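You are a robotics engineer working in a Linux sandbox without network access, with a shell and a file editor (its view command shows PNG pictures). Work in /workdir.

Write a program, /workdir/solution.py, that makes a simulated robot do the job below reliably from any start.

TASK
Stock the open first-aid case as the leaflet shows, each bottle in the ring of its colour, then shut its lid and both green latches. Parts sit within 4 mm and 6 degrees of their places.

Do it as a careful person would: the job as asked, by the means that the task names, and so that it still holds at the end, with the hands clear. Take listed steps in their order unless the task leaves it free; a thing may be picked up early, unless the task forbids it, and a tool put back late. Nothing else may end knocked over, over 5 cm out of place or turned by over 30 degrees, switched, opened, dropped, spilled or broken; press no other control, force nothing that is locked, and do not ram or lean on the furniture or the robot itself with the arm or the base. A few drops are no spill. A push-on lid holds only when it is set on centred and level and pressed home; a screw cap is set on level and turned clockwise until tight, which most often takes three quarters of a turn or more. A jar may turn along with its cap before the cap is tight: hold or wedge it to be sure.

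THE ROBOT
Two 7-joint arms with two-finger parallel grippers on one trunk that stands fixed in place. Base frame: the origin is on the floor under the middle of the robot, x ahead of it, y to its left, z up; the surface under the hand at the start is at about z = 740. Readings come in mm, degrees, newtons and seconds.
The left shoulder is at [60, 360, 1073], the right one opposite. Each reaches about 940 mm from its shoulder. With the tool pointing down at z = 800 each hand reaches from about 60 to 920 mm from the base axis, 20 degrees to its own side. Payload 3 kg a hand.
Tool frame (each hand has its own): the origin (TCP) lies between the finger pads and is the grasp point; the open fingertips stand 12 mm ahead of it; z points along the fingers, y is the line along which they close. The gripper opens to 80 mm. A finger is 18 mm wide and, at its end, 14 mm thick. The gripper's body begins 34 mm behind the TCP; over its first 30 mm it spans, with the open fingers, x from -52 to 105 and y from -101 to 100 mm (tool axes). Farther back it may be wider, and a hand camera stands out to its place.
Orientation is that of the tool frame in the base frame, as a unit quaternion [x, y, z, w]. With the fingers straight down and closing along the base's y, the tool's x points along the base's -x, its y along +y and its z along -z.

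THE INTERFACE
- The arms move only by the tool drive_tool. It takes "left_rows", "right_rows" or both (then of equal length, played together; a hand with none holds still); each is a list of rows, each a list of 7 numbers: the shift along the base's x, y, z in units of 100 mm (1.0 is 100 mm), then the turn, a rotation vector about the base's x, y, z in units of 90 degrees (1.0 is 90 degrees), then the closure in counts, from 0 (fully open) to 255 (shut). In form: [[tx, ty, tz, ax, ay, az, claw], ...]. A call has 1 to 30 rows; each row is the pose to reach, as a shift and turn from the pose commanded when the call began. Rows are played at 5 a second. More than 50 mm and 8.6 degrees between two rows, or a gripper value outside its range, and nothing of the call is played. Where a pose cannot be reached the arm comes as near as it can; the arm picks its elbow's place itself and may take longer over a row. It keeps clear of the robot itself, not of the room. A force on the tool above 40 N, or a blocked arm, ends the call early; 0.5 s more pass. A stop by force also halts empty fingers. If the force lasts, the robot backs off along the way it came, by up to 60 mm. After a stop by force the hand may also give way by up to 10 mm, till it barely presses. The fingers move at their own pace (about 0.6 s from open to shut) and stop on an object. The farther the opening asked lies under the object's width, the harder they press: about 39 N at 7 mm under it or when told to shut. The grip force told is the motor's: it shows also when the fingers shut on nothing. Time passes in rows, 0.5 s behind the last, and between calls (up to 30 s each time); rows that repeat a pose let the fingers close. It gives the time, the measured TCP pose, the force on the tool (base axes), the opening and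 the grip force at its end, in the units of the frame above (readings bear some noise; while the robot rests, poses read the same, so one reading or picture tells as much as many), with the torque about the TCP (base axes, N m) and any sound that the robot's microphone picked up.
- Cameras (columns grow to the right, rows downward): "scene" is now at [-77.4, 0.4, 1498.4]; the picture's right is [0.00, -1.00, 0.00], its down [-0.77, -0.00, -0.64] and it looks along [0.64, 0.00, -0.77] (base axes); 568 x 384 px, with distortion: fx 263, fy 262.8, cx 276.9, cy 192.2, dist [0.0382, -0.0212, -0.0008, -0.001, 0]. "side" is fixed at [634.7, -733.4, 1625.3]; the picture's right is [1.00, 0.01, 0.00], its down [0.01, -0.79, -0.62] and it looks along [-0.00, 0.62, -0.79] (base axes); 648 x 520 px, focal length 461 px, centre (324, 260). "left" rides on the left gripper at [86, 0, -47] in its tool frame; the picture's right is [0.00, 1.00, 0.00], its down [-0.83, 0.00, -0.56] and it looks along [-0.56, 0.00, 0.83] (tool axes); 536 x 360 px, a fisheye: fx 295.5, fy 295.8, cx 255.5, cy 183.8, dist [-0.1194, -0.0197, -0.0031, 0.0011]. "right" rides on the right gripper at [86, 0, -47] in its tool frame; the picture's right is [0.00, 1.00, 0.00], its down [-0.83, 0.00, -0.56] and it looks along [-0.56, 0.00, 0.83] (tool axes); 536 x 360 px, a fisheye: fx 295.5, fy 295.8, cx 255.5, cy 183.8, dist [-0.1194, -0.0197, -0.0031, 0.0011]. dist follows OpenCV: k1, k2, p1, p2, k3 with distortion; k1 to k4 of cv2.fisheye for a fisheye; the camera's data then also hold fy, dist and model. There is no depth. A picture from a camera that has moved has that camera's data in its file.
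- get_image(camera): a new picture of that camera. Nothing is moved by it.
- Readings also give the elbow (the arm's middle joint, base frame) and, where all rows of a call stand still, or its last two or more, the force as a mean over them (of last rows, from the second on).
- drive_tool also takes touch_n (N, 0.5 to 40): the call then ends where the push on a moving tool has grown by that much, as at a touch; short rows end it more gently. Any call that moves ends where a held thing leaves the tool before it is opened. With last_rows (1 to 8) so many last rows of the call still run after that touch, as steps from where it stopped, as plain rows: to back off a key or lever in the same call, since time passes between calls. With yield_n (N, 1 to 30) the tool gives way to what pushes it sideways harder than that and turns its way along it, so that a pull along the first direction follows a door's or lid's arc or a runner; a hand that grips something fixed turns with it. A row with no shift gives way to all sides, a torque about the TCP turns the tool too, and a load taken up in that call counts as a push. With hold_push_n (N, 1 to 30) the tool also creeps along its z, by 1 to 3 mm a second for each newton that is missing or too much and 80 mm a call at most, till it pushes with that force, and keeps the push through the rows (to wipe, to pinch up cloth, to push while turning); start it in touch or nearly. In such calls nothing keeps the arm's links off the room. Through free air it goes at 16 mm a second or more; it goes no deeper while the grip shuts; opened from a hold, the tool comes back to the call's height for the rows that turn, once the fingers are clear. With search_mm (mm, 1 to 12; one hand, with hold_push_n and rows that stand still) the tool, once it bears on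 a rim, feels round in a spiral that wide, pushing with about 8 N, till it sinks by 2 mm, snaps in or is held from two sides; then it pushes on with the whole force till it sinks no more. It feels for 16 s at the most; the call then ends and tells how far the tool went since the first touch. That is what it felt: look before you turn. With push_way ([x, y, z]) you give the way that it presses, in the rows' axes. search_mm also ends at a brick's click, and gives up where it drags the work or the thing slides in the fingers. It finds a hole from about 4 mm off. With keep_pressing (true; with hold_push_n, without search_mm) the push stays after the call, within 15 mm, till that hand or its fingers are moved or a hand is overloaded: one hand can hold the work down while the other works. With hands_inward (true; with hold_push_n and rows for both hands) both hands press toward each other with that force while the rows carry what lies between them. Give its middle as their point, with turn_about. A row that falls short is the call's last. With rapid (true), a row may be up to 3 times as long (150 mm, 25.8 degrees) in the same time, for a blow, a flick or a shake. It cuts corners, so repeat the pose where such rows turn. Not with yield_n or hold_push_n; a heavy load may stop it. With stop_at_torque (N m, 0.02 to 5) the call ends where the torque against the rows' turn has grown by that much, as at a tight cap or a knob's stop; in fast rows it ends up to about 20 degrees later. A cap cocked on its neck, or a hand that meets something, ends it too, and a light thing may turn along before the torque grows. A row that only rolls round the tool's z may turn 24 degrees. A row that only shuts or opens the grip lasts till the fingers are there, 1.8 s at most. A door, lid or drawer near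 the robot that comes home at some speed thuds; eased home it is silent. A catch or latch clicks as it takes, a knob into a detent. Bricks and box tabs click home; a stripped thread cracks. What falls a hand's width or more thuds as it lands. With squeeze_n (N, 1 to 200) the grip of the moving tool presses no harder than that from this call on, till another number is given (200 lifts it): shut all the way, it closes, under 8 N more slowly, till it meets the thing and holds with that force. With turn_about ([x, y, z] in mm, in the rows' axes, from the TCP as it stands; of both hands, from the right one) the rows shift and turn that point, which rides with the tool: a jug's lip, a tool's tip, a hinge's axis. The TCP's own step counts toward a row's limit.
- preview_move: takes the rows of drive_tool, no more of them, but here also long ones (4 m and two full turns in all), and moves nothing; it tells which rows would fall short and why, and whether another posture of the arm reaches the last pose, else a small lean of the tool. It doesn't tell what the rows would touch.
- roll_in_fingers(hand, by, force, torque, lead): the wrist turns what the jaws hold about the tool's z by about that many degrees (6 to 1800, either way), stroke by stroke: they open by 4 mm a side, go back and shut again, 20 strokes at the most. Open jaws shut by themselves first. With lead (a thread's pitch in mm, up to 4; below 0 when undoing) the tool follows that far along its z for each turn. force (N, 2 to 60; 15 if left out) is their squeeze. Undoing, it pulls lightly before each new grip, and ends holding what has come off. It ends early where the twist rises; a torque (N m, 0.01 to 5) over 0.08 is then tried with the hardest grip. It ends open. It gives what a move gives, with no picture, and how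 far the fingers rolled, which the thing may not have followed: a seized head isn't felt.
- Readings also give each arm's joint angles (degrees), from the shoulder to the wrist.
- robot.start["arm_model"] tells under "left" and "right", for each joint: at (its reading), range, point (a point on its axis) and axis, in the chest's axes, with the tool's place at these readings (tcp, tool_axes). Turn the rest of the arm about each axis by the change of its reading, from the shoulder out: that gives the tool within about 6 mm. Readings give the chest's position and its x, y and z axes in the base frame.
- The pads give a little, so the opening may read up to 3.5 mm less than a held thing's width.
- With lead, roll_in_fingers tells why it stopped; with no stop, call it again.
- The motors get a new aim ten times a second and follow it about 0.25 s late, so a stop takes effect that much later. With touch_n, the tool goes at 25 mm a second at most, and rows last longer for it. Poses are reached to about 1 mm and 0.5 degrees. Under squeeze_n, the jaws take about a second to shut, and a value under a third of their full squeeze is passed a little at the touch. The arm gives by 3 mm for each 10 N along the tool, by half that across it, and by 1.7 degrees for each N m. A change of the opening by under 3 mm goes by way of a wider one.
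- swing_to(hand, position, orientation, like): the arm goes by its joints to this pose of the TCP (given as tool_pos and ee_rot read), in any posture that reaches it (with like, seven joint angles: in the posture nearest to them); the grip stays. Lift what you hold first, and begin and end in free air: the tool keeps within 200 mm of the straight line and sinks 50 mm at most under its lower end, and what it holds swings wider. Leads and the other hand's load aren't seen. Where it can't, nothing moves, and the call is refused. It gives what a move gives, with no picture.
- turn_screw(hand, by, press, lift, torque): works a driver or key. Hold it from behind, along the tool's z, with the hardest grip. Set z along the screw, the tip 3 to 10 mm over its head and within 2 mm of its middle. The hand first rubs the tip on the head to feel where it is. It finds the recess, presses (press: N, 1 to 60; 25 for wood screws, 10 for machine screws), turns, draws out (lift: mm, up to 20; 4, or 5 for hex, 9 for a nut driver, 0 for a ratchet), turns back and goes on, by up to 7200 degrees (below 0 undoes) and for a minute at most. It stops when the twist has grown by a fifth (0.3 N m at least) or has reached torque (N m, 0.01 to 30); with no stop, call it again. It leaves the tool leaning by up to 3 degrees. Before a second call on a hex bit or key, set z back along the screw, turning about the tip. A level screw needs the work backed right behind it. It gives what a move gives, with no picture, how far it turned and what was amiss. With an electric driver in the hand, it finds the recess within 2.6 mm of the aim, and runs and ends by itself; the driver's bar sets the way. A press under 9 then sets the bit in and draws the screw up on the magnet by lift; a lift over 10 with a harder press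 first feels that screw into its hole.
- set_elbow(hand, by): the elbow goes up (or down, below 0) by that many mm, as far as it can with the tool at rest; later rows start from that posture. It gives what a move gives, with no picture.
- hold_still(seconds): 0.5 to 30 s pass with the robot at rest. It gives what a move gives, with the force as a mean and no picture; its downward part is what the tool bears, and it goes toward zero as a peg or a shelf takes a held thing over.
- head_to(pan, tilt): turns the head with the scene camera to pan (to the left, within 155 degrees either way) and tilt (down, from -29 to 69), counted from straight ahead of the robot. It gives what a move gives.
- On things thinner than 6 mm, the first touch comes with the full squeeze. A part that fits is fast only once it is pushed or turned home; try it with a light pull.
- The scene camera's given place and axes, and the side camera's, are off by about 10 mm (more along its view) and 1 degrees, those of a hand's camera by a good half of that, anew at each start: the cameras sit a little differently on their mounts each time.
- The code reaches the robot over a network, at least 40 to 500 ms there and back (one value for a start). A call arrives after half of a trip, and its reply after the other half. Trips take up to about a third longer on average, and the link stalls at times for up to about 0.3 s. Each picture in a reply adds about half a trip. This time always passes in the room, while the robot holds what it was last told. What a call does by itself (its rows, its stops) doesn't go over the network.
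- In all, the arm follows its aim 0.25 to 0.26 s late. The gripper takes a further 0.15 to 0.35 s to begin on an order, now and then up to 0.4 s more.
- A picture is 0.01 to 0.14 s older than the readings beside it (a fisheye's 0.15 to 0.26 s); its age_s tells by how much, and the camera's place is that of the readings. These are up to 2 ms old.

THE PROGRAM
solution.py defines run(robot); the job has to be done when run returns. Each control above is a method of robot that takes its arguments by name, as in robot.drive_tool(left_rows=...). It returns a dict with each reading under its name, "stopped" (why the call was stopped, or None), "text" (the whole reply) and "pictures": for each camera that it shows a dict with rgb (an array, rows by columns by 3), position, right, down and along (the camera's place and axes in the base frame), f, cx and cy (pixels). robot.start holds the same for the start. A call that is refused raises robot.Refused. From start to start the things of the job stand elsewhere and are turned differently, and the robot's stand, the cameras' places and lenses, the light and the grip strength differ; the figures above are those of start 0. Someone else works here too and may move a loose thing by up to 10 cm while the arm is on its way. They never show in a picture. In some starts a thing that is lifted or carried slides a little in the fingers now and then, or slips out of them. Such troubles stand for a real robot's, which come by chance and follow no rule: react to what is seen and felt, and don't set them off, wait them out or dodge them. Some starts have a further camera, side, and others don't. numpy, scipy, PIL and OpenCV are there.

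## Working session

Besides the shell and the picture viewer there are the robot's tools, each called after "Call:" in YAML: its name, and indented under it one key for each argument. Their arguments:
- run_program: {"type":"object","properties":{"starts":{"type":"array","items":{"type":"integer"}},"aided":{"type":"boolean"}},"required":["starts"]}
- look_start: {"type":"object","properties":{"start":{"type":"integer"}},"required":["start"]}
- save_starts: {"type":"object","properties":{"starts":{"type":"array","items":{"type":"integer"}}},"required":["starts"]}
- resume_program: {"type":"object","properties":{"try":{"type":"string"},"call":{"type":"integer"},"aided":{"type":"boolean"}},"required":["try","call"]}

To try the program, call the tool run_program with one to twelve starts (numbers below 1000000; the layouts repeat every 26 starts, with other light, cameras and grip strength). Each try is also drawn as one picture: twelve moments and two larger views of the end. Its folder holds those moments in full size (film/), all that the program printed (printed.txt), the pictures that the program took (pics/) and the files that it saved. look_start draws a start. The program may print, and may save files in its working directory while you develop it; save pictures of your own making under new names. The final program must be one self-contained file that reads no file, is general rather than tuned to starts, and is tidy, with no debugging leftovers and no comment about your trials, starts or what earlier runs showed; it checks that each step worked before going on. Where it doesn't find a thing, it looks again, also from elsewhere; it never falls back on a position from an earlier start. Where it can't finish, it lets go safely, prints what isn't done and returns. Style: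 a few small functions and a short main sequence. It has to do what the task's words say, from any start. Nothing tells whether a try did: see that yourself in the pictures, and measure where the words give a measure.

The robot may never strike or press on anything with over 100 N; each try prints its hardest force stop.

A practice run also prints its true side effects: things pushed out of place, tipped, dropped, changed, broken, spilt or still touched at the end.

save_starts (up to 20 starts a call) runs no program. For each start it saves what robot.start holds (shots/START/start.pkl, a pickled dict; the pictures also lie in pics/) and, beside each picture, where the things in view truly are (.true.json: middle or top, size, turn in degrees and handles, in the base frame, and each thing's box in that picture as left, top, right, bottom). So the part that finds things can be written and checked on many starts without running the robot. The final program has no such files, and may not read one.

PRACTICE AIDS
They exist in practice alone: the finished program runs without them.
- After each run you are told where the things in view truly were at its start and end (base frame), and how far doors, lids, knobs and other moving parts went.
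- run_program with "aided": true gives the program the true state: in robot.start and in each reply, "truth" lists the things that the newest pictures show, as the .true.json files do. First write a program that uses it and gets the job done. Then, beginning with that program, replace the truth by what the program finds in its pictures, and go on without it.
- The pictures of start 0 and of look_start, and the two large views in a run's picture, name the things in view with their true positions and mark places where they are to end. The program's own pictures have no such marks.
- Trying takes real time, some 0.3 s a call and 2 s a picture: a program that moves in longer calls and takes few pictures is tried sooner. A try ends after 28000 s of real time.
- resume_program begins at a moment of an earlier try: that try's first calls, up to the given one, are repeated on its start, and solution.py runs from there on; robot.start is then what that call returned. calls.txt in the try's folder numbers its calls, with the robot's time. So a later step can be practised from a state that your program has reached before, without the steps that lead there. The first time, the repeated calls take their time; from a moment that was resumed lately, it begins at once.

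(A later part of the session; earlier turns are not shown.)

Call:
run_program:
  starts: [30,31,33,35,37,41,42,44,46,47]
  aided: true

```text
start 30: the program ran to its end; ended at 50 s after 26 calls; force stops 0; side effects: none; picture: runs/025_start30/film.png
truly, at the start (base frame, mm): first-aid case middle [629.0, 44.0, 780.0], turned 84.0 degrees; low divider middle [703.0, 298.0, 767.0], turned -81.0 degrees; tall divider middle [752.0, 306.0, 780.0], turned -81.0 degrees; chest syrup carton middle [630.0, 566.0, 760.0], turned 102.0 degrees; blue wipes pack middle [727.0, 443.0, 754.0], turned 108.0 degrees; spirit bottle middle [883.0, -384.0, 798.0], turned 156.0 degrees; lotion bottle middle [711.0, -332.0, 789.0], turned 4.0 degrees; saline bottle middle [875.0, -306.0, 788.0], turned -58.0 degrees; iodine bottle middle [807.0, -306.0, 784.0], turned -46.0 degrees; bottle carrier middle [887.0, -97.0, 784.0], turned 15.0 degrees; sleeved gauze bandage middle [499.0, -186.0, 754.0], turned 174.0 degrees; sleeved gauze bandage middle [591.0, -189.0, 754.0], turned -180.0 degrees; pink strapping roll middle [769.0, -150.0, 752.0], turned 134.0 degrees; pink strapping roll middle [632.0, -396.0, 752.0], turned -172.0 degrees; blue strapping roll middle [547.0, -350.0, 752.0], turned -150.0 degrees; blue strapping roll middle [738.0, -253.0, 752.0], turned 162.0 degrees
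truly, at the end (base frame, mm): first-aid case middle [629.0, 44.0, 780.0], turned 84.0 degrees; low divider middle [703.0, 298.0, 767.0], turned -81.0 degrees; tall divider middle [752.0, 306.0, 780.0], turned -81.0 degrees; chest syrup carton middle [630.0, 566.0, 760.0], turned 102.0 degrees; blue wipes pack middle [727.0, 443.0, 754.0], turned 108.0 degrees; spirit bottle middle [883.0, -384.0, 798.0], turned 156.0 degrees; lotion bottle middle [711.0, -332.0, 789.0], turned 4.0 degrees; saline bottle middle [875.0, -306.0, 788.0], turned -58.0 degrees; iodine bottle middle [807.0, -306.0, 784.0], turned -46.0 degrees; bottle carrier middle [887.0, -97.0, 784.0], turned 15.0 degrees; sleeved gauze bandage middle [499.0, -186.0, 754.0], turned 174.0 degrees; sleeved gauze bandage middle [591.0, -189.0, 754.0], turned -180.0 degrees; pink strapping roll middle [769.0, -150.0, 752.0], turned 134.0 degrees; pink strapping roll middle [632.0, -396.0, 752.0], turned -172.0 degrees; blue strapping roll middle [547.0, -350.0, 752.0], turned -150.0 degrees; blue strapping roll middle [738.0, -253.0, 752.0], turned 162.0 degrees
Stopped: the case is nowhere to be seen
Not done: the low divider is not in its place; the tall divider is not in its place; the syrup carton is not in its place; the wipes pack is not in its place; the bottle carrier is not in its place; the iodine bottle is not in its place; the saline bottle is not in its place; the lotion bottle is not in its place; the spirit bottle is not in its place; the tray is not in its place; the gauze bandage is not in its place; the gauze bandage is not in its place; the blue roll is not in its place; the pink roll is not in its place; the blue roll is not in its place; the pink roll is not in its place; the beige roll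 is not in its place; the lid is not shut; the left latch is not shut; the right latch is not shut
END 50 real 57 cpu 15 open: ['low divider', 'tall divider', 'syrup carton']

start 31: the program ran to its end; ended at 1436 s after 898 calls; force stops 0; side effects: none; picture: runs/025_start31/film.png
truly, at the start (base frame, mm): first-aid case middle [554.0, -73.0, 780.0], turned 4.0 degrees; low divider middle [716.0, 201.0, 767.0], turned -113.0 degrees; tall divider middle [762.0, 181.0, 780.0], turned -113.0 degrees; chest syrup carton middle [602.0, 422.0, 760.0], turned -7.0 degrees; blue wipes pack middle [728.0, 408.0, 754.0], turned 132.0 degrees; spirit bottle middle [531.0, -472.0, 798.0], turned 96.0 degrees; lotion bottle middle [725.0, -531.0, 789.0], turned 24.0 degrees; saline bottle middle [858.0, -224.0, 788.0], turned 3.0 degrees; iodine bottle middle [941.0, -283.0, 784.0], turned -1.0 degrees; bottle carrier middle [829.0, -90.0, 784.0], turned -24.0 degrees; sleeved gauze bandage middle [399.0, -260.0, 754.0], turned 146.0 degrees; sleeved gauze bandage middle [563.0, -289.0, 754.0], turned -173.0 degrees; pink strapping roll middle [312.0, -289.0, 752.0], turned -151.0 degrees; pink strapping roll middle [426.0, -363.0, 752.0], turned -10.0 degrees; blue strapping roll middle [422.0, -520.0, 752.0], turned -142.0 degrees; blue strapping roll middle [612.0, -481.0, 752.0], turned -147.0 degrees
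truly, at the end (base frame, mm): first-aid case middle [558.0, -77.0, 780.0], turned 5.0 degrees; low divider middle [506.0, -83.0, 765.0], turned -85.0 degrees; tall divider middle [592.0, -76.0, 778.0], turned -85.0 degrees; chest syrup carton middle [464.0, -88.0, 764.0], turned -174.0 degrees; blue wipes pack middle [550.0, -79.0, 758.0], turned 7.0 degrees; spirit bottle middle [617.0, -22.0, 806.0], turned 176.0 degrees; lotion bottle middle [669.0, -120.0, 797.0], turned 74.0 degrees; saline bottle middle [667.0, -44.0, 796.0], turned 23.0 degrees; iodine bottle middle [618.0, -100.0, 792.0], turned 19.0 degrees; bottle carrier middle [642.0, -72.0, 788.0], turned 5.0 degrees; sleeved gauze bandage middle [450.0, -90.0, 806.0], turned -175.0 degrees; sleeved gauze bandage middle [490.0, -85.0, 806.0], turned -175.0 degrees; pink strapping roll middle [563.0, -128.0, 804.0], turned 94.0 degrees; pink strapping roll middle [563.0, -128.0, 829.0], turned 40.0 degrees; blue strapping roll middle [554.0, -29.0, 804.0], turned 133.0 degrees; blue strapping roll middle [553.0, -29.0, 829.0], turned 173.0 degrees
The case is stocked and latched.
END 1436 real 968 cpu 130 open: []

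start 33: the program ran to its end; ended at 1528 s after 886 calls; force stops 0; side effects: none; picture: runs/025_start33/film.png
truly, at the start (base frame, mm): first-aid case middle [414.0, 41.0, 780.0], turned -179.0 degrees; low divider middle [753.0, 273.0, 767.0], turned -93.0 degrees; tall divider middle [803.0, 271.0, 780.0], turned -93.0 degrees; chest syrup carton middle [581.0, 481.0, 760.0], turned 110.0 degrees; blue wipes pack middle [783.0, 469.0, 754.0], turned 171.0 degrees; spirit bottle middle [450.0, -251.0, 798.0], turned 85.0 degrees; lotion bottle middle [897.0, -449.0, 789.0], turned 143.0 degrees; saline bottle middle [703.0, -501.0, 788.0], turned 82.0 degrees; iodine bottle middle [615.0, -413.0, 784.0], turned 132.0 degrees; bottle carrier middle [851.0, -23.0, 784.0], turned -176.0 degrees; sleeved gauze bandage middle [560.0, -167.0, 754.0], turned -177.0 degrees; sleeved gauze bandage middle [729.0, -267.0, 754.0], turned -156.0 degrees; pink strapping roll middle [768.0, -441.0, 752.0], turned 171.0 degrees; pink strapping roll middle [438.0, -436.0, 752.0], turned 72.0 degrees; blue strapping roll middle [567.0, -345.0, 752.0], turned 172.0 degrees; blue strapping roll middle [938.0, -341.0, 752.0], turned 141.0 degrees
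truly, at the end (base frame, mm): first-aid case middle [413.0, 165.0, 780.0], turned -178.0 degrees; low divider middle [465.0, 170.0, 765.0], turned 92.0 degrees; tall divider middle [379.0, 166.0, 778.0], turned -88.0 degrees; chest syrup carton middle [508.0, 170.0, 764.0], turned 2.0 degrees; blue wipes pack middle [422.0, 167.0, 758.0], turned -178.0 degrees; spirit bottle middle [349.0, 113.0, 806.0], turned -78.0 degrees; lotion bottle middle [302.0, 214.0, 797.0], turned -50.0 degrees; saline bottle middle [300.0, 137.0, 796.0], turned 70.0 degrees; iodine bottle middle [352.0, 191.0, 792.0], turned -121.0 degrees; bottle carrier middle [326.0, 164.0, 788.0], turned -178.0 degrees; sleeved gauze bandage middle [521.0, 172.0, 806.0], turned -178.0 degrees; sleeved gauze bandage middle [480.0, 170.0, 806.0], turned -178.0 degrees; pink strapping roll middle [410.0, 218.0, 804.0], turned 157.0 degrees; pink strapping roll middle [410.0, 218.0, 829.0], turned 105.0 degrees; blue strapping roll middle [413.0, 118.0, 829.0], turned 53.0 degrees; blue strapping roll middle [413.0, 118.0, 804.0], turned 53.0 degrees
500s #87 ! a move was stopped: the arm fell short
dev stop
END 1528 real 1078 cpu 186 open: []

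start 35: the program ran to its end; ended at 1755 s after 1027 calls; force stops 0; side effects: none; picture: runs/025_start35/film.png
truly, at the start (base frame, mm): first-aid case middle [640.0, -7.0, 780.0], turned 178.0 degrees; low divider middle [786.0, 219.0, 767.0], turned -109.0 degrees; tall divider middle [833.0, 202.0, 780.0], turned -109.0 degrees; chest syrup carton middle [559.0, 464.0, 760.0], turned 17.0 degrees; blue wipes pack middle [767.0, 488.0, 754.0], turned 155.0 degrees; spirit bottle middle [504.0, -382.0, 798.0], turned -72.0 degrees; lotion bottle middle [824.0, -245.0, 789.0], turned 6.0 degrees; saline bottle middle [732.0, -306.0, 788.0], turned -25.0 degrees; iodine bottle middle [669.0, -436.0, 784.0], turned -50.0 degrees; bottle carrier middle [940.0, -175.0, 784.0], turned -159.0 degrees; sleeved gauze bandage middle [569.0, -213.0, 754.0], turned 177.0 degrees; sleeved gauze bandage middle [659.0, -234.0, 754.0], turned -170.0 degrees; pink strapping roll middle [741.0, -218.0, 752.0], turned -179.0 degrees; pink strapping roll middle [403.0, -411.0, 752.0], turned 99.0 degrees; blue strapping roll middle [454.0, -137.0, 752.0], turned -179.0 degrees; blue strapping roll middle [600.0, -490.0, 752.0], turned 133.0 degrees
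truly, at the end (base frame, mm): first-aid case middle [556.0, 117.0, 780.0], turned 159.0 degrees; low divider middle [605.0, 99.0, 765.0], turned 69.0 degrees; tall divider middle [525.0, 130.0, 778.0], turned -111.0 degrees; chest syrup carton middle [644.0, 85.0, 764.0], turned -22.0 degrees; blue wipes pack middle [566.0, 114.0, 758.0], turned -21.0 degrees; spirit bottle middle [478.0, 95.0, 806.0], turned 162.0 degrees; lotion bottle middle [474.0, 206.0, 797.0], turned 75.0 degrees; saline bottle middle [442.0, 136.0, 796.0], turned -107.0 degrees; iodine bottle middle [511.0, 166.0, 792.0], turned 80.0 degrees; bottle carrier middle [476.0, 151.0, 788.0], turned 159.0 degrees; sleeved gauze bandage middle [659.0, 79.0, 806.0], turned -21.0 degrees; sleeved gauze bandage middle [621.0, 93.0, 806.0], turned 159.0 degrees; pink strapping roll middle [575.0, 165.0, 804.0], turned -111.0 degrees; pink strapping roll middle [574.0, 164.0, 829.0], turned 107.0 degrees; blue strapping roll middle [538.0, 72.0, 829.0], turned -5.0 degrees; blue strapping roll middle [539.0, 71.0, 804.0], turned -173.0 degrees
949s #194 ! the tray is not where it was
1455s #315 ! a move was stopped: stopped in row 8 (right hand): the force on the tool changed by as
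The case is stocked and latched.
END 1755 real 1167 cpu 163 open: []

start 37: the program ran to its end; ended at 3995 s after 1893 calls; force stops 0; side effects: none; picture: runs/025_start37/film.png
truly, at the start (base frame, mm): first-aid case middle [593.0, 46.0, 780.0], turned -100.0 degrees; low divider middle [694.0, 320.0, 767.0], turned -70.0 degrees; tall divider middle [741.0, 337.0, 780.0], turned -70.0 degrees; chest syrup carton middle [405.0, 478.0, 760.0], turned 1.0 degrees; blue wipes pack middle [688.0, 504.0, 754.0], turned -30.0 degrees; spirit bottle middle [624.0, -148.0, 798.0], turned -89.0 degrees; lotion bottle middle [581.0, -385.0, 789.0], turned -103.0 degrees; saline bottle middle [693.0, -212.0, 788.0], turned -86.0 degrees; iodine bottle middle [919.0, -225.0, 784.0], turned -33.0 degrees; bottle carrier middle [849.0, -106.0, 784.0], turned -72.0 degrees; sleeved gauze bandage middle [503.0, -225.0, 754.0], turned 164.0 degrees; sleeved gauze bandage middle [571.0, -195.0, 754.0], turned -180.0 degrees; pink strapping roll middle [355.0, -276.0, 752.0], turned -173.0 degrees; pink strapping roll middle [809.0, -325.0, 752.0], turned 139.0 degrees; blue strapping roll middle [740.0, -310.0, 752.0], turned -144.0 degrees; blue strapping roll middle [432.0, -93.0, 752.0], turned -53.0 degrees
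truly, at the end (base frame, mm): first-aid case middle [594.0, 48.0, 780.0], turned -100.0 degrees; low divider middle [601.0, 100.0, 765.0], turned -10.0 degrees; tall divider middle [585.0, 15.0, 778.0], turned 170.0 degrees; blue wipes pack middle [594.0, 59.0, 758.0], turned -100.0 degrees; spirit bottle middle [631.0, -24.0, 806.0], turned -160.0 degrees; lotion bottle middle [522.0, -49.0, 797.0], turned -98.0 degrees; saline bottle middle [598.0, -67.0, 796.0], turned -51.0 degrees; iodine bottle middle [556.0, -6.0, 792.0], turned 32.0 degrees; bottle carrier middle [577.0, -37.0, 788.0], turned -100.0 degrees; sleeved gauze bandage middle [604.0, 116.0, 806.0], turned -100.0 degrees; sleeved gauze bandage middle [612.0, 156.0, 806.0], turned -100.0 degrees; pink strapping roll middle [544.0, 57.0, 804.0], turned 177.0 degrees; pink strapping roll middle [544.0, 57.0, 829.0], turned -172.0 degrees; blue strapping roll middle [641.0, 39.0, 829.0], turned -110.0 degrees; blue strapping roll middle [641.0, 39.0, 804.0], turned -169.0 degrees; elastic bandage middle [592.0, 48.0, 817.0], turned -66.0 degrees
om(pose) > 1 for space, pose in zip(spaces, poses)):
  File "solution.py", line 518, in hand_room
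    room = min(room, box_distance(boxes, near) - margin, (lowest - TABLE - margin) * 2)
  File "solution.py", line 468, in box_distance
    low, high, points = boxes.T[0::2, :, None], boxes.T[1::2, :, None], np.ascontiguousarray(points.T)
  File "solution.py", line 2161, in late
    def late(*a): raise TimeoutError('dev time')
TimeoutError: dev time

END 3995 real 2411 cpu 257 open: []

start 41: the program ran to its end; ended at 1635 s after 939 calls; force stops 0; side effects: none; picture: runs/025_start41/film.png
truly, at the start (base frame, mm): first-aid case middle [668.0, 53.0, 780.0], turned 175.0 degrees; low divider middle [663.0, 259.0, 767.0], turned -72.0 degrees; tall divider middle [711.0, 274.0, 780.0], turned -72.0 degrees; chest syrup carton middle [370.0, 497.0, 760.0], turned -65.0 degrees; blue wipes pack middle [710.0, 426.0, 754.0], turned 71.0 degrees; spirit bottle middle [458.0, -466.0, 798.0], turned 106.0 degrees; lotion bottle middle [441.0, -315.0, 789.0], turned 174.0 degrees; saline bottle middle [632.0, -247.0, 788.0], turned -172.0 degrees; iodine bottle middle [685.0, -407.0, 784.0], turned -37.0 degrees; bottle carrier middle [761.0, -172.0, 784.0], turned -157.0 degrees; sleeved gauze bandage middle [407.0, -190.0, 754.0], turned -177.0 degrees; sleeved gauze bandage middle [533.0, -127.0, 754.0], turned -158.0 degrees; pink strapping roll middle [435.0, 41.0, 752.0], turned -173.0 degrees; pink strapping roll middle [575.0, -334.0, 752.0], turned 177.0 degrees; blue strapping roll middle [312.0, -286.0, 752.0], turned 33.0 degrees; blue strapping roll middle [524.0, -399.0, 752.0], turned -23.0 degrees
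truly, at the end (base frame, mm): first-aid case middle [665.0, 53.0, 780.0], turned 174.0 degrees; low divider middle [718.0, 50.0, 765.0], turned -96.0 degrees; tall divider middle [631.0, 59.0, 778.0], turned -96.0 degrees; chest syrup carton middle [759.0, 46.0, 764.0], turned 174.0 degrees; blue wipes pack middle [672.0, 55.0, 758.0], turned -5.0 degrees; spirit bottle middle [594.0, 12.0, 806.0], turned -4.0 degrees; lotion bottle middle [563.0, 118.0, 797.0], turned -102.0 degrees; saline bottle middle [550.0, 42.0, 796.0], turned -177.0 degrees; iodine bottle middle [607.0, 88.0, 792.0], turned -27.0 degrees; bottle carrier middle [578.0, 64.0, 788.0], turned 174.0 degrees; sleeved gauze bandage middle [773.0, 44.0, 806.0], turned 174.0 degrees; sleeved gauze bandage middle [734.0, 48.0, 806.0], turned 174.0 degrees; pink strapping roll middle [672.0, 105.0, 804.0], turned 151.0 degrees; pink strapping roll middle [670.0, 105.0, 829.0], turned 171.0 degrees; blue strapping roll middle [660.0, 7.0, 804.0], turned 54.0 degrees; blue strapping roll middle [660.0, 6.0, 829.0], turned -134.0 degrees
The case is stocked and latched.
END 1634 real 1095 cpu 157 open: []

start 42: the program ran to its end; ended at 619 s after 317 calls; force stops 0; side effects: none; picture: runs/025_start42/film.png
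truly, at the start (base frame, mm): first-aid case middle [604.0, -36.0, 780.0], turned -90.0 degrees; low divider middle [738.0, 128.0, 767.0], turned -104.0 degrees; tall divider middle [787.0, 116.0, 780.0], turned -104.0 degrees; chest syrup carton middle [531.0, 394.0, 760.0], turned -87.0 degrees; blue wipes pack middle [650.0, 290.0, 754.0], turned 58.0 degrees; spirit bottle middle [737.0, -355.0, 798.0], turned 79.0 degrees; lotion bottle middle [378.0, -241.0, 789.0], turned 8.0 degrees; saline bottle middle [753.0, -236.0, 788.0], turned -111.0 degrees; iodine bottle middle [493.0, -474.0, 784.0], turned -138.0 degrees; bottle carrier middle [926.0, -136.0, 784.0], turned -138.0 degrees; sleeved gauze bandage middle [532.0, -301.0, 754.0], turned -179.0 degrees; sleeved gauze bandage middle [634.0, -342.0, 754.0], turned 145.0 degrees; pink strapping roll middle [693.0, -548.0, 752.0], turned 69.0 degrees; pink strapping roll middle [894.0, -397.0, 752.0], turned 32.0 degrees; blue strapping roll middle [568.0, -471.0, 752.0], turned -176.0 degrees; blue strapping roll middle [827.0, -392.0, 752.0], turned -131.0 degrees
truly, at the end (base frame, mm): first-aid case middle [565.0, -76.0, 780.0], turned -90.0 degrees; low divider middle [562.0, -24.0, 765.0], turned 0.0 degrees; tall divider middle [564.0, -110.0, 778.0], turned 0.0 degrees; chest syrup carton middle [531.0, 394.0, 760.0], turned -87.0 degrees; blue wipes pack middle [650.0, 290.0, 754.0], turned 58.0 degrees; spirit bottle middle [737.0, -355.0, 798.0], turned 79.0 degrees; lotion bottle middle [378.0, -241.0, 789.0], turned 8.0 degrees; saline bottle middle [753.0, -236.0, 788.0], turned -111.0 degrees; iodine bottle middle [493.0, -474.0, 784.0], turned -138.0 degrees; bottle carrier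 middle [926.0, -136.0, 784.0], turned -138.0 degrees; sleeved gauze bandage middle [532.0, -301.0, 754.0], turned -179.0 degrees; sleeved gauze bandage middle [634.0, -342.0, 754.0], turned 145.0 degrees; pink strapping roll middle [693.0, -548.0, 752.0], turned 69.0 degrees; pink strapping roll middle [894.0, -397.0, 752.0], turned 32.0 degrees; blue strapping roll middle [568.0, -471.0, 752.0], turned -176.0 degrees; blue strapping roll middle [827.0, -392.0, 752.0], turned -131.0 degrees
183s #9 ! a move was stopped: stopped in row 12 (left hand): the held thing left the tool; the comm
489s #38 ! the tall divider cannot be found or got at
dev stop
END 618 real 451 cpu 83 open: ['tall divider', 'syrup carton', 'wipes pack']

start 44: the program ran to its end; ended at 493 s after 267 calls; force stops 0; side effects: none; picture: runs/025_start44/film.png
truly, at the start (base frame, mm): first-aid case middle [658.0, 59.0, 780.0], turned 8.0 degrees; low divider middle [790.0, 262.0, 767.0], turned -72.0 degrees; tall divider middle [837.0, 277.0, 780.0], turned -72.0 degrees; chest syrup carton middle [769.0, 549.0, 760.0], turned -78.0 degrees; blue wipes pack middle [563.0, 479.0, 754.0], turned -4.0 degrees; spirit bottle middle [784.0, -327.0, 798.0], turned 116.0 degrees; lotion bottle middle [607.0, -396.0, 789.0], turned -99.0 degrees; saline bottle middle [740.0, -92.0, 788.0], turned 136.0 degrees; iodine bottle middle [900.0, 29.0, 784.0], turned -60.0 degrees; bottle carrier middle [902.0, -185.0, 784.0], turned -161.0 degrees; sleeved gauze bandage middle [604.0, -189.0, 754.0], turned 173.0 degrees; sleeved gauze bandage middle [691.0, -242.0, 754.0], turned -171.0 degrees; pink strapping roll middle [804.0, -417.0, 752.0], turned 82.0 degrees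; pink strapping roll middle [923.0, -373.0, 752.0], turned 96.0 degrees; blue strapping roll middle [776.0, -243.0, 752.0], turned -19.0 degrees; blue strapping roll middle [508.0, -238.0, 752.0], turned -73.0 degrees
truly, at the end (base frame, mm): first-aid case middle [655.0, 56.0, 780.0], turned 8.0 degrees; low divider middle [603.0, 47.0, 765.0], turned 98.0 degrees; tall divider middle [689.0, 58.0, 778.0], turned 98.0 degrees; chest syrup carton middle [562.0, 41.0, 764.0], turned 8.0 degrees; blue wipes pack middle [644.0, 53.0, 758.0], turned 8.0 degrees; spirit bottle middle [784.0, -327.0, 798.0], turned 116.0 degrees; lotion bottle middle [607.0, -396.0, 789.0], turned -99.0 degrees; saline bottle middle [740.0, -92.0, 788.0], turned 136.0 degrees; iodine bottle middle [900.0, 29.0, 784.0], turned -60.0 degrees; bottle carrier middle [976.0, -245.0, 784.0], turned -162.0 degrees; sleeved gauze bandage middle [604.0, -189.0, 754.0], turned 173.0 degrees; sleeved gauze bandage middle [691.0, -242.0, 754.0], turned -171.0 degrees; pink strapping roll middle [804.0, -417.0, 752.0], turned 82.0 degrees; pink strapping roll middle [923.0, -373.0, 752.0], turned 96.0 degrees; blue strapping roll middle [776.0, -243.0, 752.0], turned -19.0 degrees; blue strapping roll middle [508.0, -238.0, 752.0], turned -73.0 degrees
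468s #64 ! the bottle carrier is not where it was
493s #66 ! the bottle carrier cannot be found or got at
dev stop
END 493 real 429 cpu 98 open: ['bottle carrier', 'iodine bottle', 'saline bottle']

start 46: the program ran to its end; ended at 2015 s after 969 calls; force stops 0; side effects: none; picture: runs/025_start46/film.png
truly, at the start (base frame, mm): first-aid case middle [444.0, -16.0, 780.0], turned -2.0 degrees; low divider middle [697.0, 136.0, 767.0], turned -88.0 degrees; tall divider middle [747.0, 137.0, 780.0], turned -88.0 degrees; chest syrup carton middle [472.0, 377.0, 760.0], turned -102.0 degrees; blue wipes pack middle [703.0, 357.0, 754.0], turned 54.0 degrees; spirit bottle middle [730.0, -80.0, 798.0], turned 137.0 degrees; lotion bottle middle [340.0, -519.0, 789.0], turned -144.0 degrees; saline bottle middle [528.0, -412.0, 788.0], turned -149.0 degrees; iodine bottle middle [685.0, -359.0, 784.0], turned -33.0 degrees; bottle carrier middle [756.0, -198.0, 784.0], turned 110.0 degrees; sleeved gauze bandage middle [511.0, -202.0, 754.0], turned 171.0 degrees; sleeved gauze bandage middle [615.0, -308.0, 754.0], turned 175.0 degrees; pink strapping roll middle [378.0, -154.0, 752.0], turned -43.0 degrees; pink strapping roll middle [702.0, -527.0, 752.0], turned 162.0 degrees; blue strapping roll middle [588.0, -181.0, 752.0], turned 74.0 degrees; blue strapping roll middle [579.0, -483.0, 752.0], turned 62.0 degrees
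truly, at the end (base frame, mm): first-aid case middle [445.0, -17.0, 780.0], turned -2.0 degrees; low divider middle [393.0, -18.0, 765.0], turned -92.0 degrees; tall divider middle [479.0, -20.0, 778.0], turned 88.0 degrees; chest syrup carton middle [351.0, -17.0, 764.0], turned 178.0 degrees; blue wipes pack middle [434.0, -19.0, 758.0], turned -2.0 degrees; spirit bottle middle [509.0, 30.0, 806.0], turned -180.0 degrees; lotion bottle middle [549.0, -73.0, 797.0], turned -115.0 degrees; saline bottle middle [556.0, 3.0, 796.0], turned -76.0 degrees; iodine bottle middle [502.0, -46.0, 792.0], turned -20.0 degrees; bottle carrier middle [529.0, -22.0, 788.0], turned -2.0 degrees; sleeved gauze bandage middle [378.0, -16.0, 806.0], turned 178.0 degrees; sleeved gauze bandage middle [337.0, -16.0, 806.0], turned 178.0 degrees; pink strapping roll middle [445.0, -68.0, 804.0], turned -75.0 degrees; pink strapping roll middle [446.0, -68.0, 829.0], turned -171.0 degrees; blue strapping roll middle [448.0, 32.0, 804.0], turned 57.0 degrees; blue strapping roll middle [447.0, 32.0, 829.0], turned 105.0 degrees
596s #75 ! the bottle carrier is not where it was
1192s #189 ! a move was stopped: the arm fell short
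The case is stocked and latched.
END 2014 real 1259 cpu 166 open: []

start 47: the program ran to its end; ended at 56 s after 28 calls; force stops 0; side effects: none; picture: runs/025_start47/film.png
truly, at the start (base frame, mm): first-aid case middle [588.0, -68.0, 780.0], turned -97.0 degrees; low divider middle [733.0, 267.0, 767.0], turned -77.0 degrees; tall divider middle [782.0, 279.0, 780.0], turned -77.0 degrees; chest syrup carton middle [628.0, 440.0, 760.0], turned 140.0 degrees; blue wipes pack middle [788.0, 436.0, 754.0], turned -46.0 degrees; spirit bottle middle [386.0, -144.0, 798.0], turned 51.0 degrees; lotion bottle middle [695.0, -494.0, 789.0], turned 81.0 degrees; saline bottle middle [891.0, -449.0, 788.0], turned 8.0 degrees; iodine bottle middle [706.0, -331.0, 784.0], turned 116.0 degrees; bottle carrier middle [870.0, -9.0, 784.0], turned 91.0 degrees; sleeved gauze bandage middle [452.0, -295.0, 754.0], turned -144.0 degrees; sleeved gauze bandage middle [576.0, -306.0, 754.0], turned 173.0 degrees; pink strapping roll middle [619.0, -444.0, 752.0], turned 67.0 degrees; pink strapping roll middle [473.0, -478.0, 752.0], turned -123.0 degrees; blue strapping roll middle [617.0, -518.0, 752.0], turned 153.0 degrees; blue strapping roll middle [813.0, -382.0, 752.0], turned 97.0 degrees
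truly, at the end (base frame, mm): first-aid case middle [588.0, -68.0, 780.0], turned -97.0 degrees; low divider middle [733.0, 267.0, 767.0], turned -77.0 degrees; tall divider middle [782.0, 279.0, 780.0], turned -77.0 degrees; chest syrup carton middle [628.0, 440.0, 760.0], turned 140.0 degrees; blue wipes pack middle [788.0, 436.0, 754.0], turned -46.0 degrees; spirit bottle middle [386.0, -144.0, 798.0], turned 51.0 degrees; lotion bottle middle [695.0, -494.0, 789.0], turned 81.0 degrees; saline bottle middle [891.0, -449.0, 788.0], turned 8.0 degrees; iodine bottle middle [706.0, -331.0, 784.0], turned 116.0 degrees; bottle carrier middle [870.0, -9.0, 784.0], turned 91.0 degrees; sleeved gauze bandage middle [452.0, -295.0, 754.0], turned -144.0 degrees; sleeved gauze bandage middle [576.0, -306.0, 754.0], turned 173.0 degrees; pink strapping roll middle [619.0, -444.0, 752.0], turned 67.0 degrees; pink strapping roll middle [473.0, -478.0, 752.0], turned -123.0 degrees; blue strapping roll middle [617.0, -518.0, 752.0], turned 153.0 degrees; blue strapping roll middle [813.0, -382.0, 752.0], turned 97.0 degrees
Stopped: the case is nowhere to be seen
Not done: the low divider is not in its place; the tall divider is not in its place; the syrup carton is not in its place; the wipes pack is not in its place; the bottle carrier is not in its place; the iodine bottle is not in its place; the saline bottle is not in its place; the lotion bottle is not in its place; the spirit bottle is not in its place; the tray is not in its place; the gauze bandage is not in its place; the gauze bandage is not in its place; the blue roll is not in its place; the pink roll is not in its place; the blue roll is not in its place; the pink roll is not in its place; the beige roll is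 not in its place; the lid is not shut; the left latch is not shut; the right latch is not shut
END 55 real 76 cpu 14 open: ['low divider', 'tall divider', 'syrup carton']
```

```bash
cd /workdir && wc -l src/*.py && cat lg.sh mk.sh
```

```text
    81 src/a_geometry.py
   279 src/b_parts.py
    87 src/c_kin.py
   191 src/d_arm.py
   198 src/e_view.py
   109 src/f_find.py
   204 src/g_plan.py
   258 src/h_world.py
    78 src/i_way.py
   332 src/j_handle.py
   121 src/k_stock.py
   102 src/l_shut.py
    76 src/m_main.py
  2116 total
# usage: lg.sh run from to
awk -v a=$2 -v b=$3 '{t=$1+0} t>=a&&t<=b' /workdir/runs/*$1/log.txt | sed 's/-0\.0/0/g; s/ 0\.0/ 0/g; s/stopped: stopped in row [0-9]* ([a-z ]*): the force on the tool changed.* w=/touch w=/; s/; the commanded pose[^=]*w=/ w=/' | cut -c1-${4:-140}
cd /workdir; cat src/*.py z_dev.py > solution.py; python -c "import ast;ast.parse(open('solution.py').read())"; python -m pyflakes solution.py 2>/dev/null | head
```

```bash
cd /workdir && cat src/m_main.py src/k_stock.py src/z_dev.py
```

```text
# ---------------------------------------------------------------- the job

def regroup(world):
    """After trouble: notes what has left the fingers, lifts the hands a little and looks round."""
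    for arm in world.arms:
        if arm.held and not holds(arm, arm.held):
            arm.held.put_on(None)
            arm.held.lost, arm.held = True, None
        if arm.pose[2, 3] < TABLE + 200:
            ways = lifts(world.space(arm), arm.posture)
            arm.drive(arm.chain.tool(ways[1][1][-1]) if ways[1:] else shift(z=25) @ arm.pose, pace=5, touch_n=10)
            watch_table(world, arm.look())


def undone(world):
    """What is still to do, in words."""
    return ([f"the {item.name} is not in its place" for item in world.items if not item.seated]
            + ["the lid is not shut"] * (world.lid_angle > 2)
            + [f"the {side} latch is not shut" for side, by in zip(("left", "right"), world.latch_angles) if by > 10])


def take_step(world):
    """Does the next thing: stocking in the leaflet's order, then the lid, then the latches."""
    waiting = next(filter(None, ([item for item in step if not item.seated] for step in world.steps)), None)
    if world.case.lost:
        seek_case(world)
    elif waiting:
        advance(world, waiting)
        upcoming = next((item for item in world.items if not item.seated), None)
        if upcoming not in waiting and upcoming in (world.tray, None):
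            review(world)
        if upcoming is None:
            look_at_case(world)
    else:
        if world.lid_angle <= 2:
            shut_latch(world, np.argmax(world.latch_angles))
        elif can_shut(world) or not make_way(world, lambda: can_shut(world)):
            lower_lid(world)
        look_at_case(world)


def work(world):
    """Takes step after step till all is done, or too many have been needed."""
    troubles = 0
    for _ in range(120):
        if not undone(world) or troubles > 25:
            break
        try:
            take_step(world)
        except Trouble as trouble:
            log("TROUBLE", world.case, [], str(trouble))
            troubles += 1
            regroup(world)


def withdraw(world):
    """Sets down what is still held, and takes both hands away."""
    for arm in sorted(world.arms, key=lambda arm: bool(arm.held)):
        if arm.held:
            set_aside(world, arm)
        park(world, arm)


def run(robot):
    world = World(robot)
    log("world", world, [])
    try:
        take_stock(world, meet_the_case(world))
        log("stock", world.case, [], [item.name for item in world.items if item.lost], world.lid_angle)
        work(world)
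        withdraw(world)
    except Trouble as trouble:
        print("Stopped:", trouble)
    print("Not done: " + "; ".join(undone(world)) if undone(world) else "The case is stocked and latched.")


# ---------------------------------------------------------------- stocking the case

def seek_case(world):
    """Finds the case again, with what is in it, from new sides each time."""
    case, aside = world.case, (0, 35, -35)[world.case.searches % 3]
    views = [view for arm in world.arms if not arm.held for view in looks_at(world, arm, [
        (case.middle, (yaw + aside) * arm.mirror, 68, 500) for yaw in (-40, 25, 90)])]
    case.searches += 1
    if views:
        last, colours, found = case.pose, ColourMap(views, case.middle[:2] + [[-330], [330]]), []
        for case.pose in [last, *colours.guesses(world.kit_shape(), np.eye(4), yaw_of(last) + np.arange(-48, 49, 4), world.on_table, 3)]:
            found.append((rating(case, views, world.solids(case), FLAT * 2), case.pose))
        score, pose = max(found, key=lambda guess: guess[0])
        case.pose, case.lost = (pose, False) if score > 0.2 else (last, True)
        log("seek", case, views, score, step_to(last, pose))


def seek(world, items):
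    """Looks for lost items: first where they last were, then all over the table; from new sides each time."""
    for item in [item for item in items if item.offset is not None]:
        middle = np.r_[item.middle[:2], TABLE]
        arm = world.arms_for(middle)[0]
        toward = np.degrees(np.arctan2(*(middle - arm.chain.shoulder)[1::-1])) + 20 * (item.searches % 3)
        views = looks_at(world, arm, [(middle, toward + aside, dip, 360) for aside, dip in ((-60, 65), (0, 80), (60, 65))])
        find_items(world, ColourMap(views, middle[:2] + [[-200], [200]], [world.case]), [item], False, 0.25)
        log("seek", item, views, item.lost, item.middle - middle)
    if any(item.lost for item in items):
        aside = (40, -40, 0)[items[0].searches % 3]
        views = [view for arm in world.arms for view in looks_at(world, arm, table_sights(arm, aside))]
        colours = ColourMap(views, WORKTOP, [world.case, world.lid])
        if world.rack.offset is None:
            find_rack(world, colours, 0.25)
        find_items(world, colours, [item for item in items if item.lost], False, 0.15)
        log("seek", items[0], views, [item.name for item in items if item.lost])
    for item in items:
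        item.searches = (item.searches + 1) * item.lost


def fetch(world, items, direct):
    """Picks up the first of some items that there is a way to. Tells whether there was one."""
    for bound, rank, item in product((18, 45), (0, 1), items):
        arm = world.arms_for(item.middle)[rank]
        plan = plan_fetch(world.space(arm, item), item, direct, bound)
        if plan:
            log("plan", item, [], arm.side, direct, plan[1].cost, plan[0][:3, 3])
            park(world, arm.other)
            pick_up(world, arm, item, *plan)
            return True
    return False


def make_way(world, suits, fixed=()):
    """Slides the case to a stand that suits, or sets aside a thing that keeps it from that."""
    plan = suits and plan_way(world, suits, fixed)
    if plan:
        in_the_way, goal, arm, approach = plan
        log("way", world.case, [], [item.name for item in in_the_way], step_to(world.case.pose, goal))
        if not in_the_way:
            park(world, arm.other)
            slide_case(world, goal, arm, approach)
        elif fetch(world, in_the_way, False):
            own = moved(inv(world.case.pose), np.vstack([world.case.skin, world.lid.skin])[::20])
            set_aside(world, world.carrier(), [moved(pose, own) for pose in slide_path(world.case.pose, goal)])
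    return bool(plan)


def shove(world, items):
    """Draws a pack that lies in the case onto its seat, or one on the table toward the case."""
    for item, rank in product([item for item in items if item.shape in (CARTON, WIPES)], (0, 1)):
        if item.base is None:
            step = np.r_[unit((world.case.middle - item.middle)[:2]) * 45, 0, 0, 0, 0]
        else:
            step = min((step_to(item.pose, item.host.pose @ item.seat @ twin) for twin in item.twins), key=norm) * [1, 1, 0, 0, 0, 1]
        arm = world.arms_for(item.middle)[rank]
        park(world, arm.other)
        if drag(world, arm, item, step):
            return True
    return False


def review(world):
    """Looks into the case from above with both hands, and measures it and the items in sight anew."""
    views = [view for arm in world.arms for view in looks_at(world, arm, [
        (world.case.middle, yaw_of(world.case.pose) + 90 + 35 * arm.mirror, 78, 350)])]
    world.case.lost = not spot(world, world.case, views)
    if world.case.lost:
        raise Trouble("the case is not where it was")
    for item in world.items:
        if item.seated and any(in_sight(world, item, view) for view in views):
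            guess, others = world.stand_in(item)
            log("review", item, views, track(guess, views, others, flat_freedom(item)), agreement(guess, views, others), guess.miss())


def deliver(world, arm, waiting):
    """Puts the held item in if its turn has come and the grip suits, and else sets it aside."""
    item = arm.held
    park(world, arm.other)
    approach = item in waiting and plan_place(world.space(arm), item, inv(item.offset), item.host.pose, item.berths)
    if approach:
        put_in(world, arm, approach)
    else:
        set_aside(world, arm)


def get_at(world, items):
    """Does the simplest thing that brings one of some items nearer to its seat. Tells whether there was any."""
    return (shove(world, [item for item in items if item.base]) or fetch(world, items, True) or fetch(world, items, False)
            or shove(world, items) or make_way(world, access_test(world, items), items))


def advance(world, waiting):
    """Takes one step toward stocking some waiting items."""
    lost = [item for item in world.items if item.lost]
    if world.carrier():
        deliver(world, world.carrier(), waiting)
    elif any(item.searches == 0 for item in lost) or not get_at(world, [item for item in waiting if not item.lost]):
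        seek(world, lost)
        if not lost or all(item.lost for item in waiting):
            raise Trouble(f"the {waiting[0].name} cannot be found or got at")

cat: src/z_dev.py: No such file or directory
```

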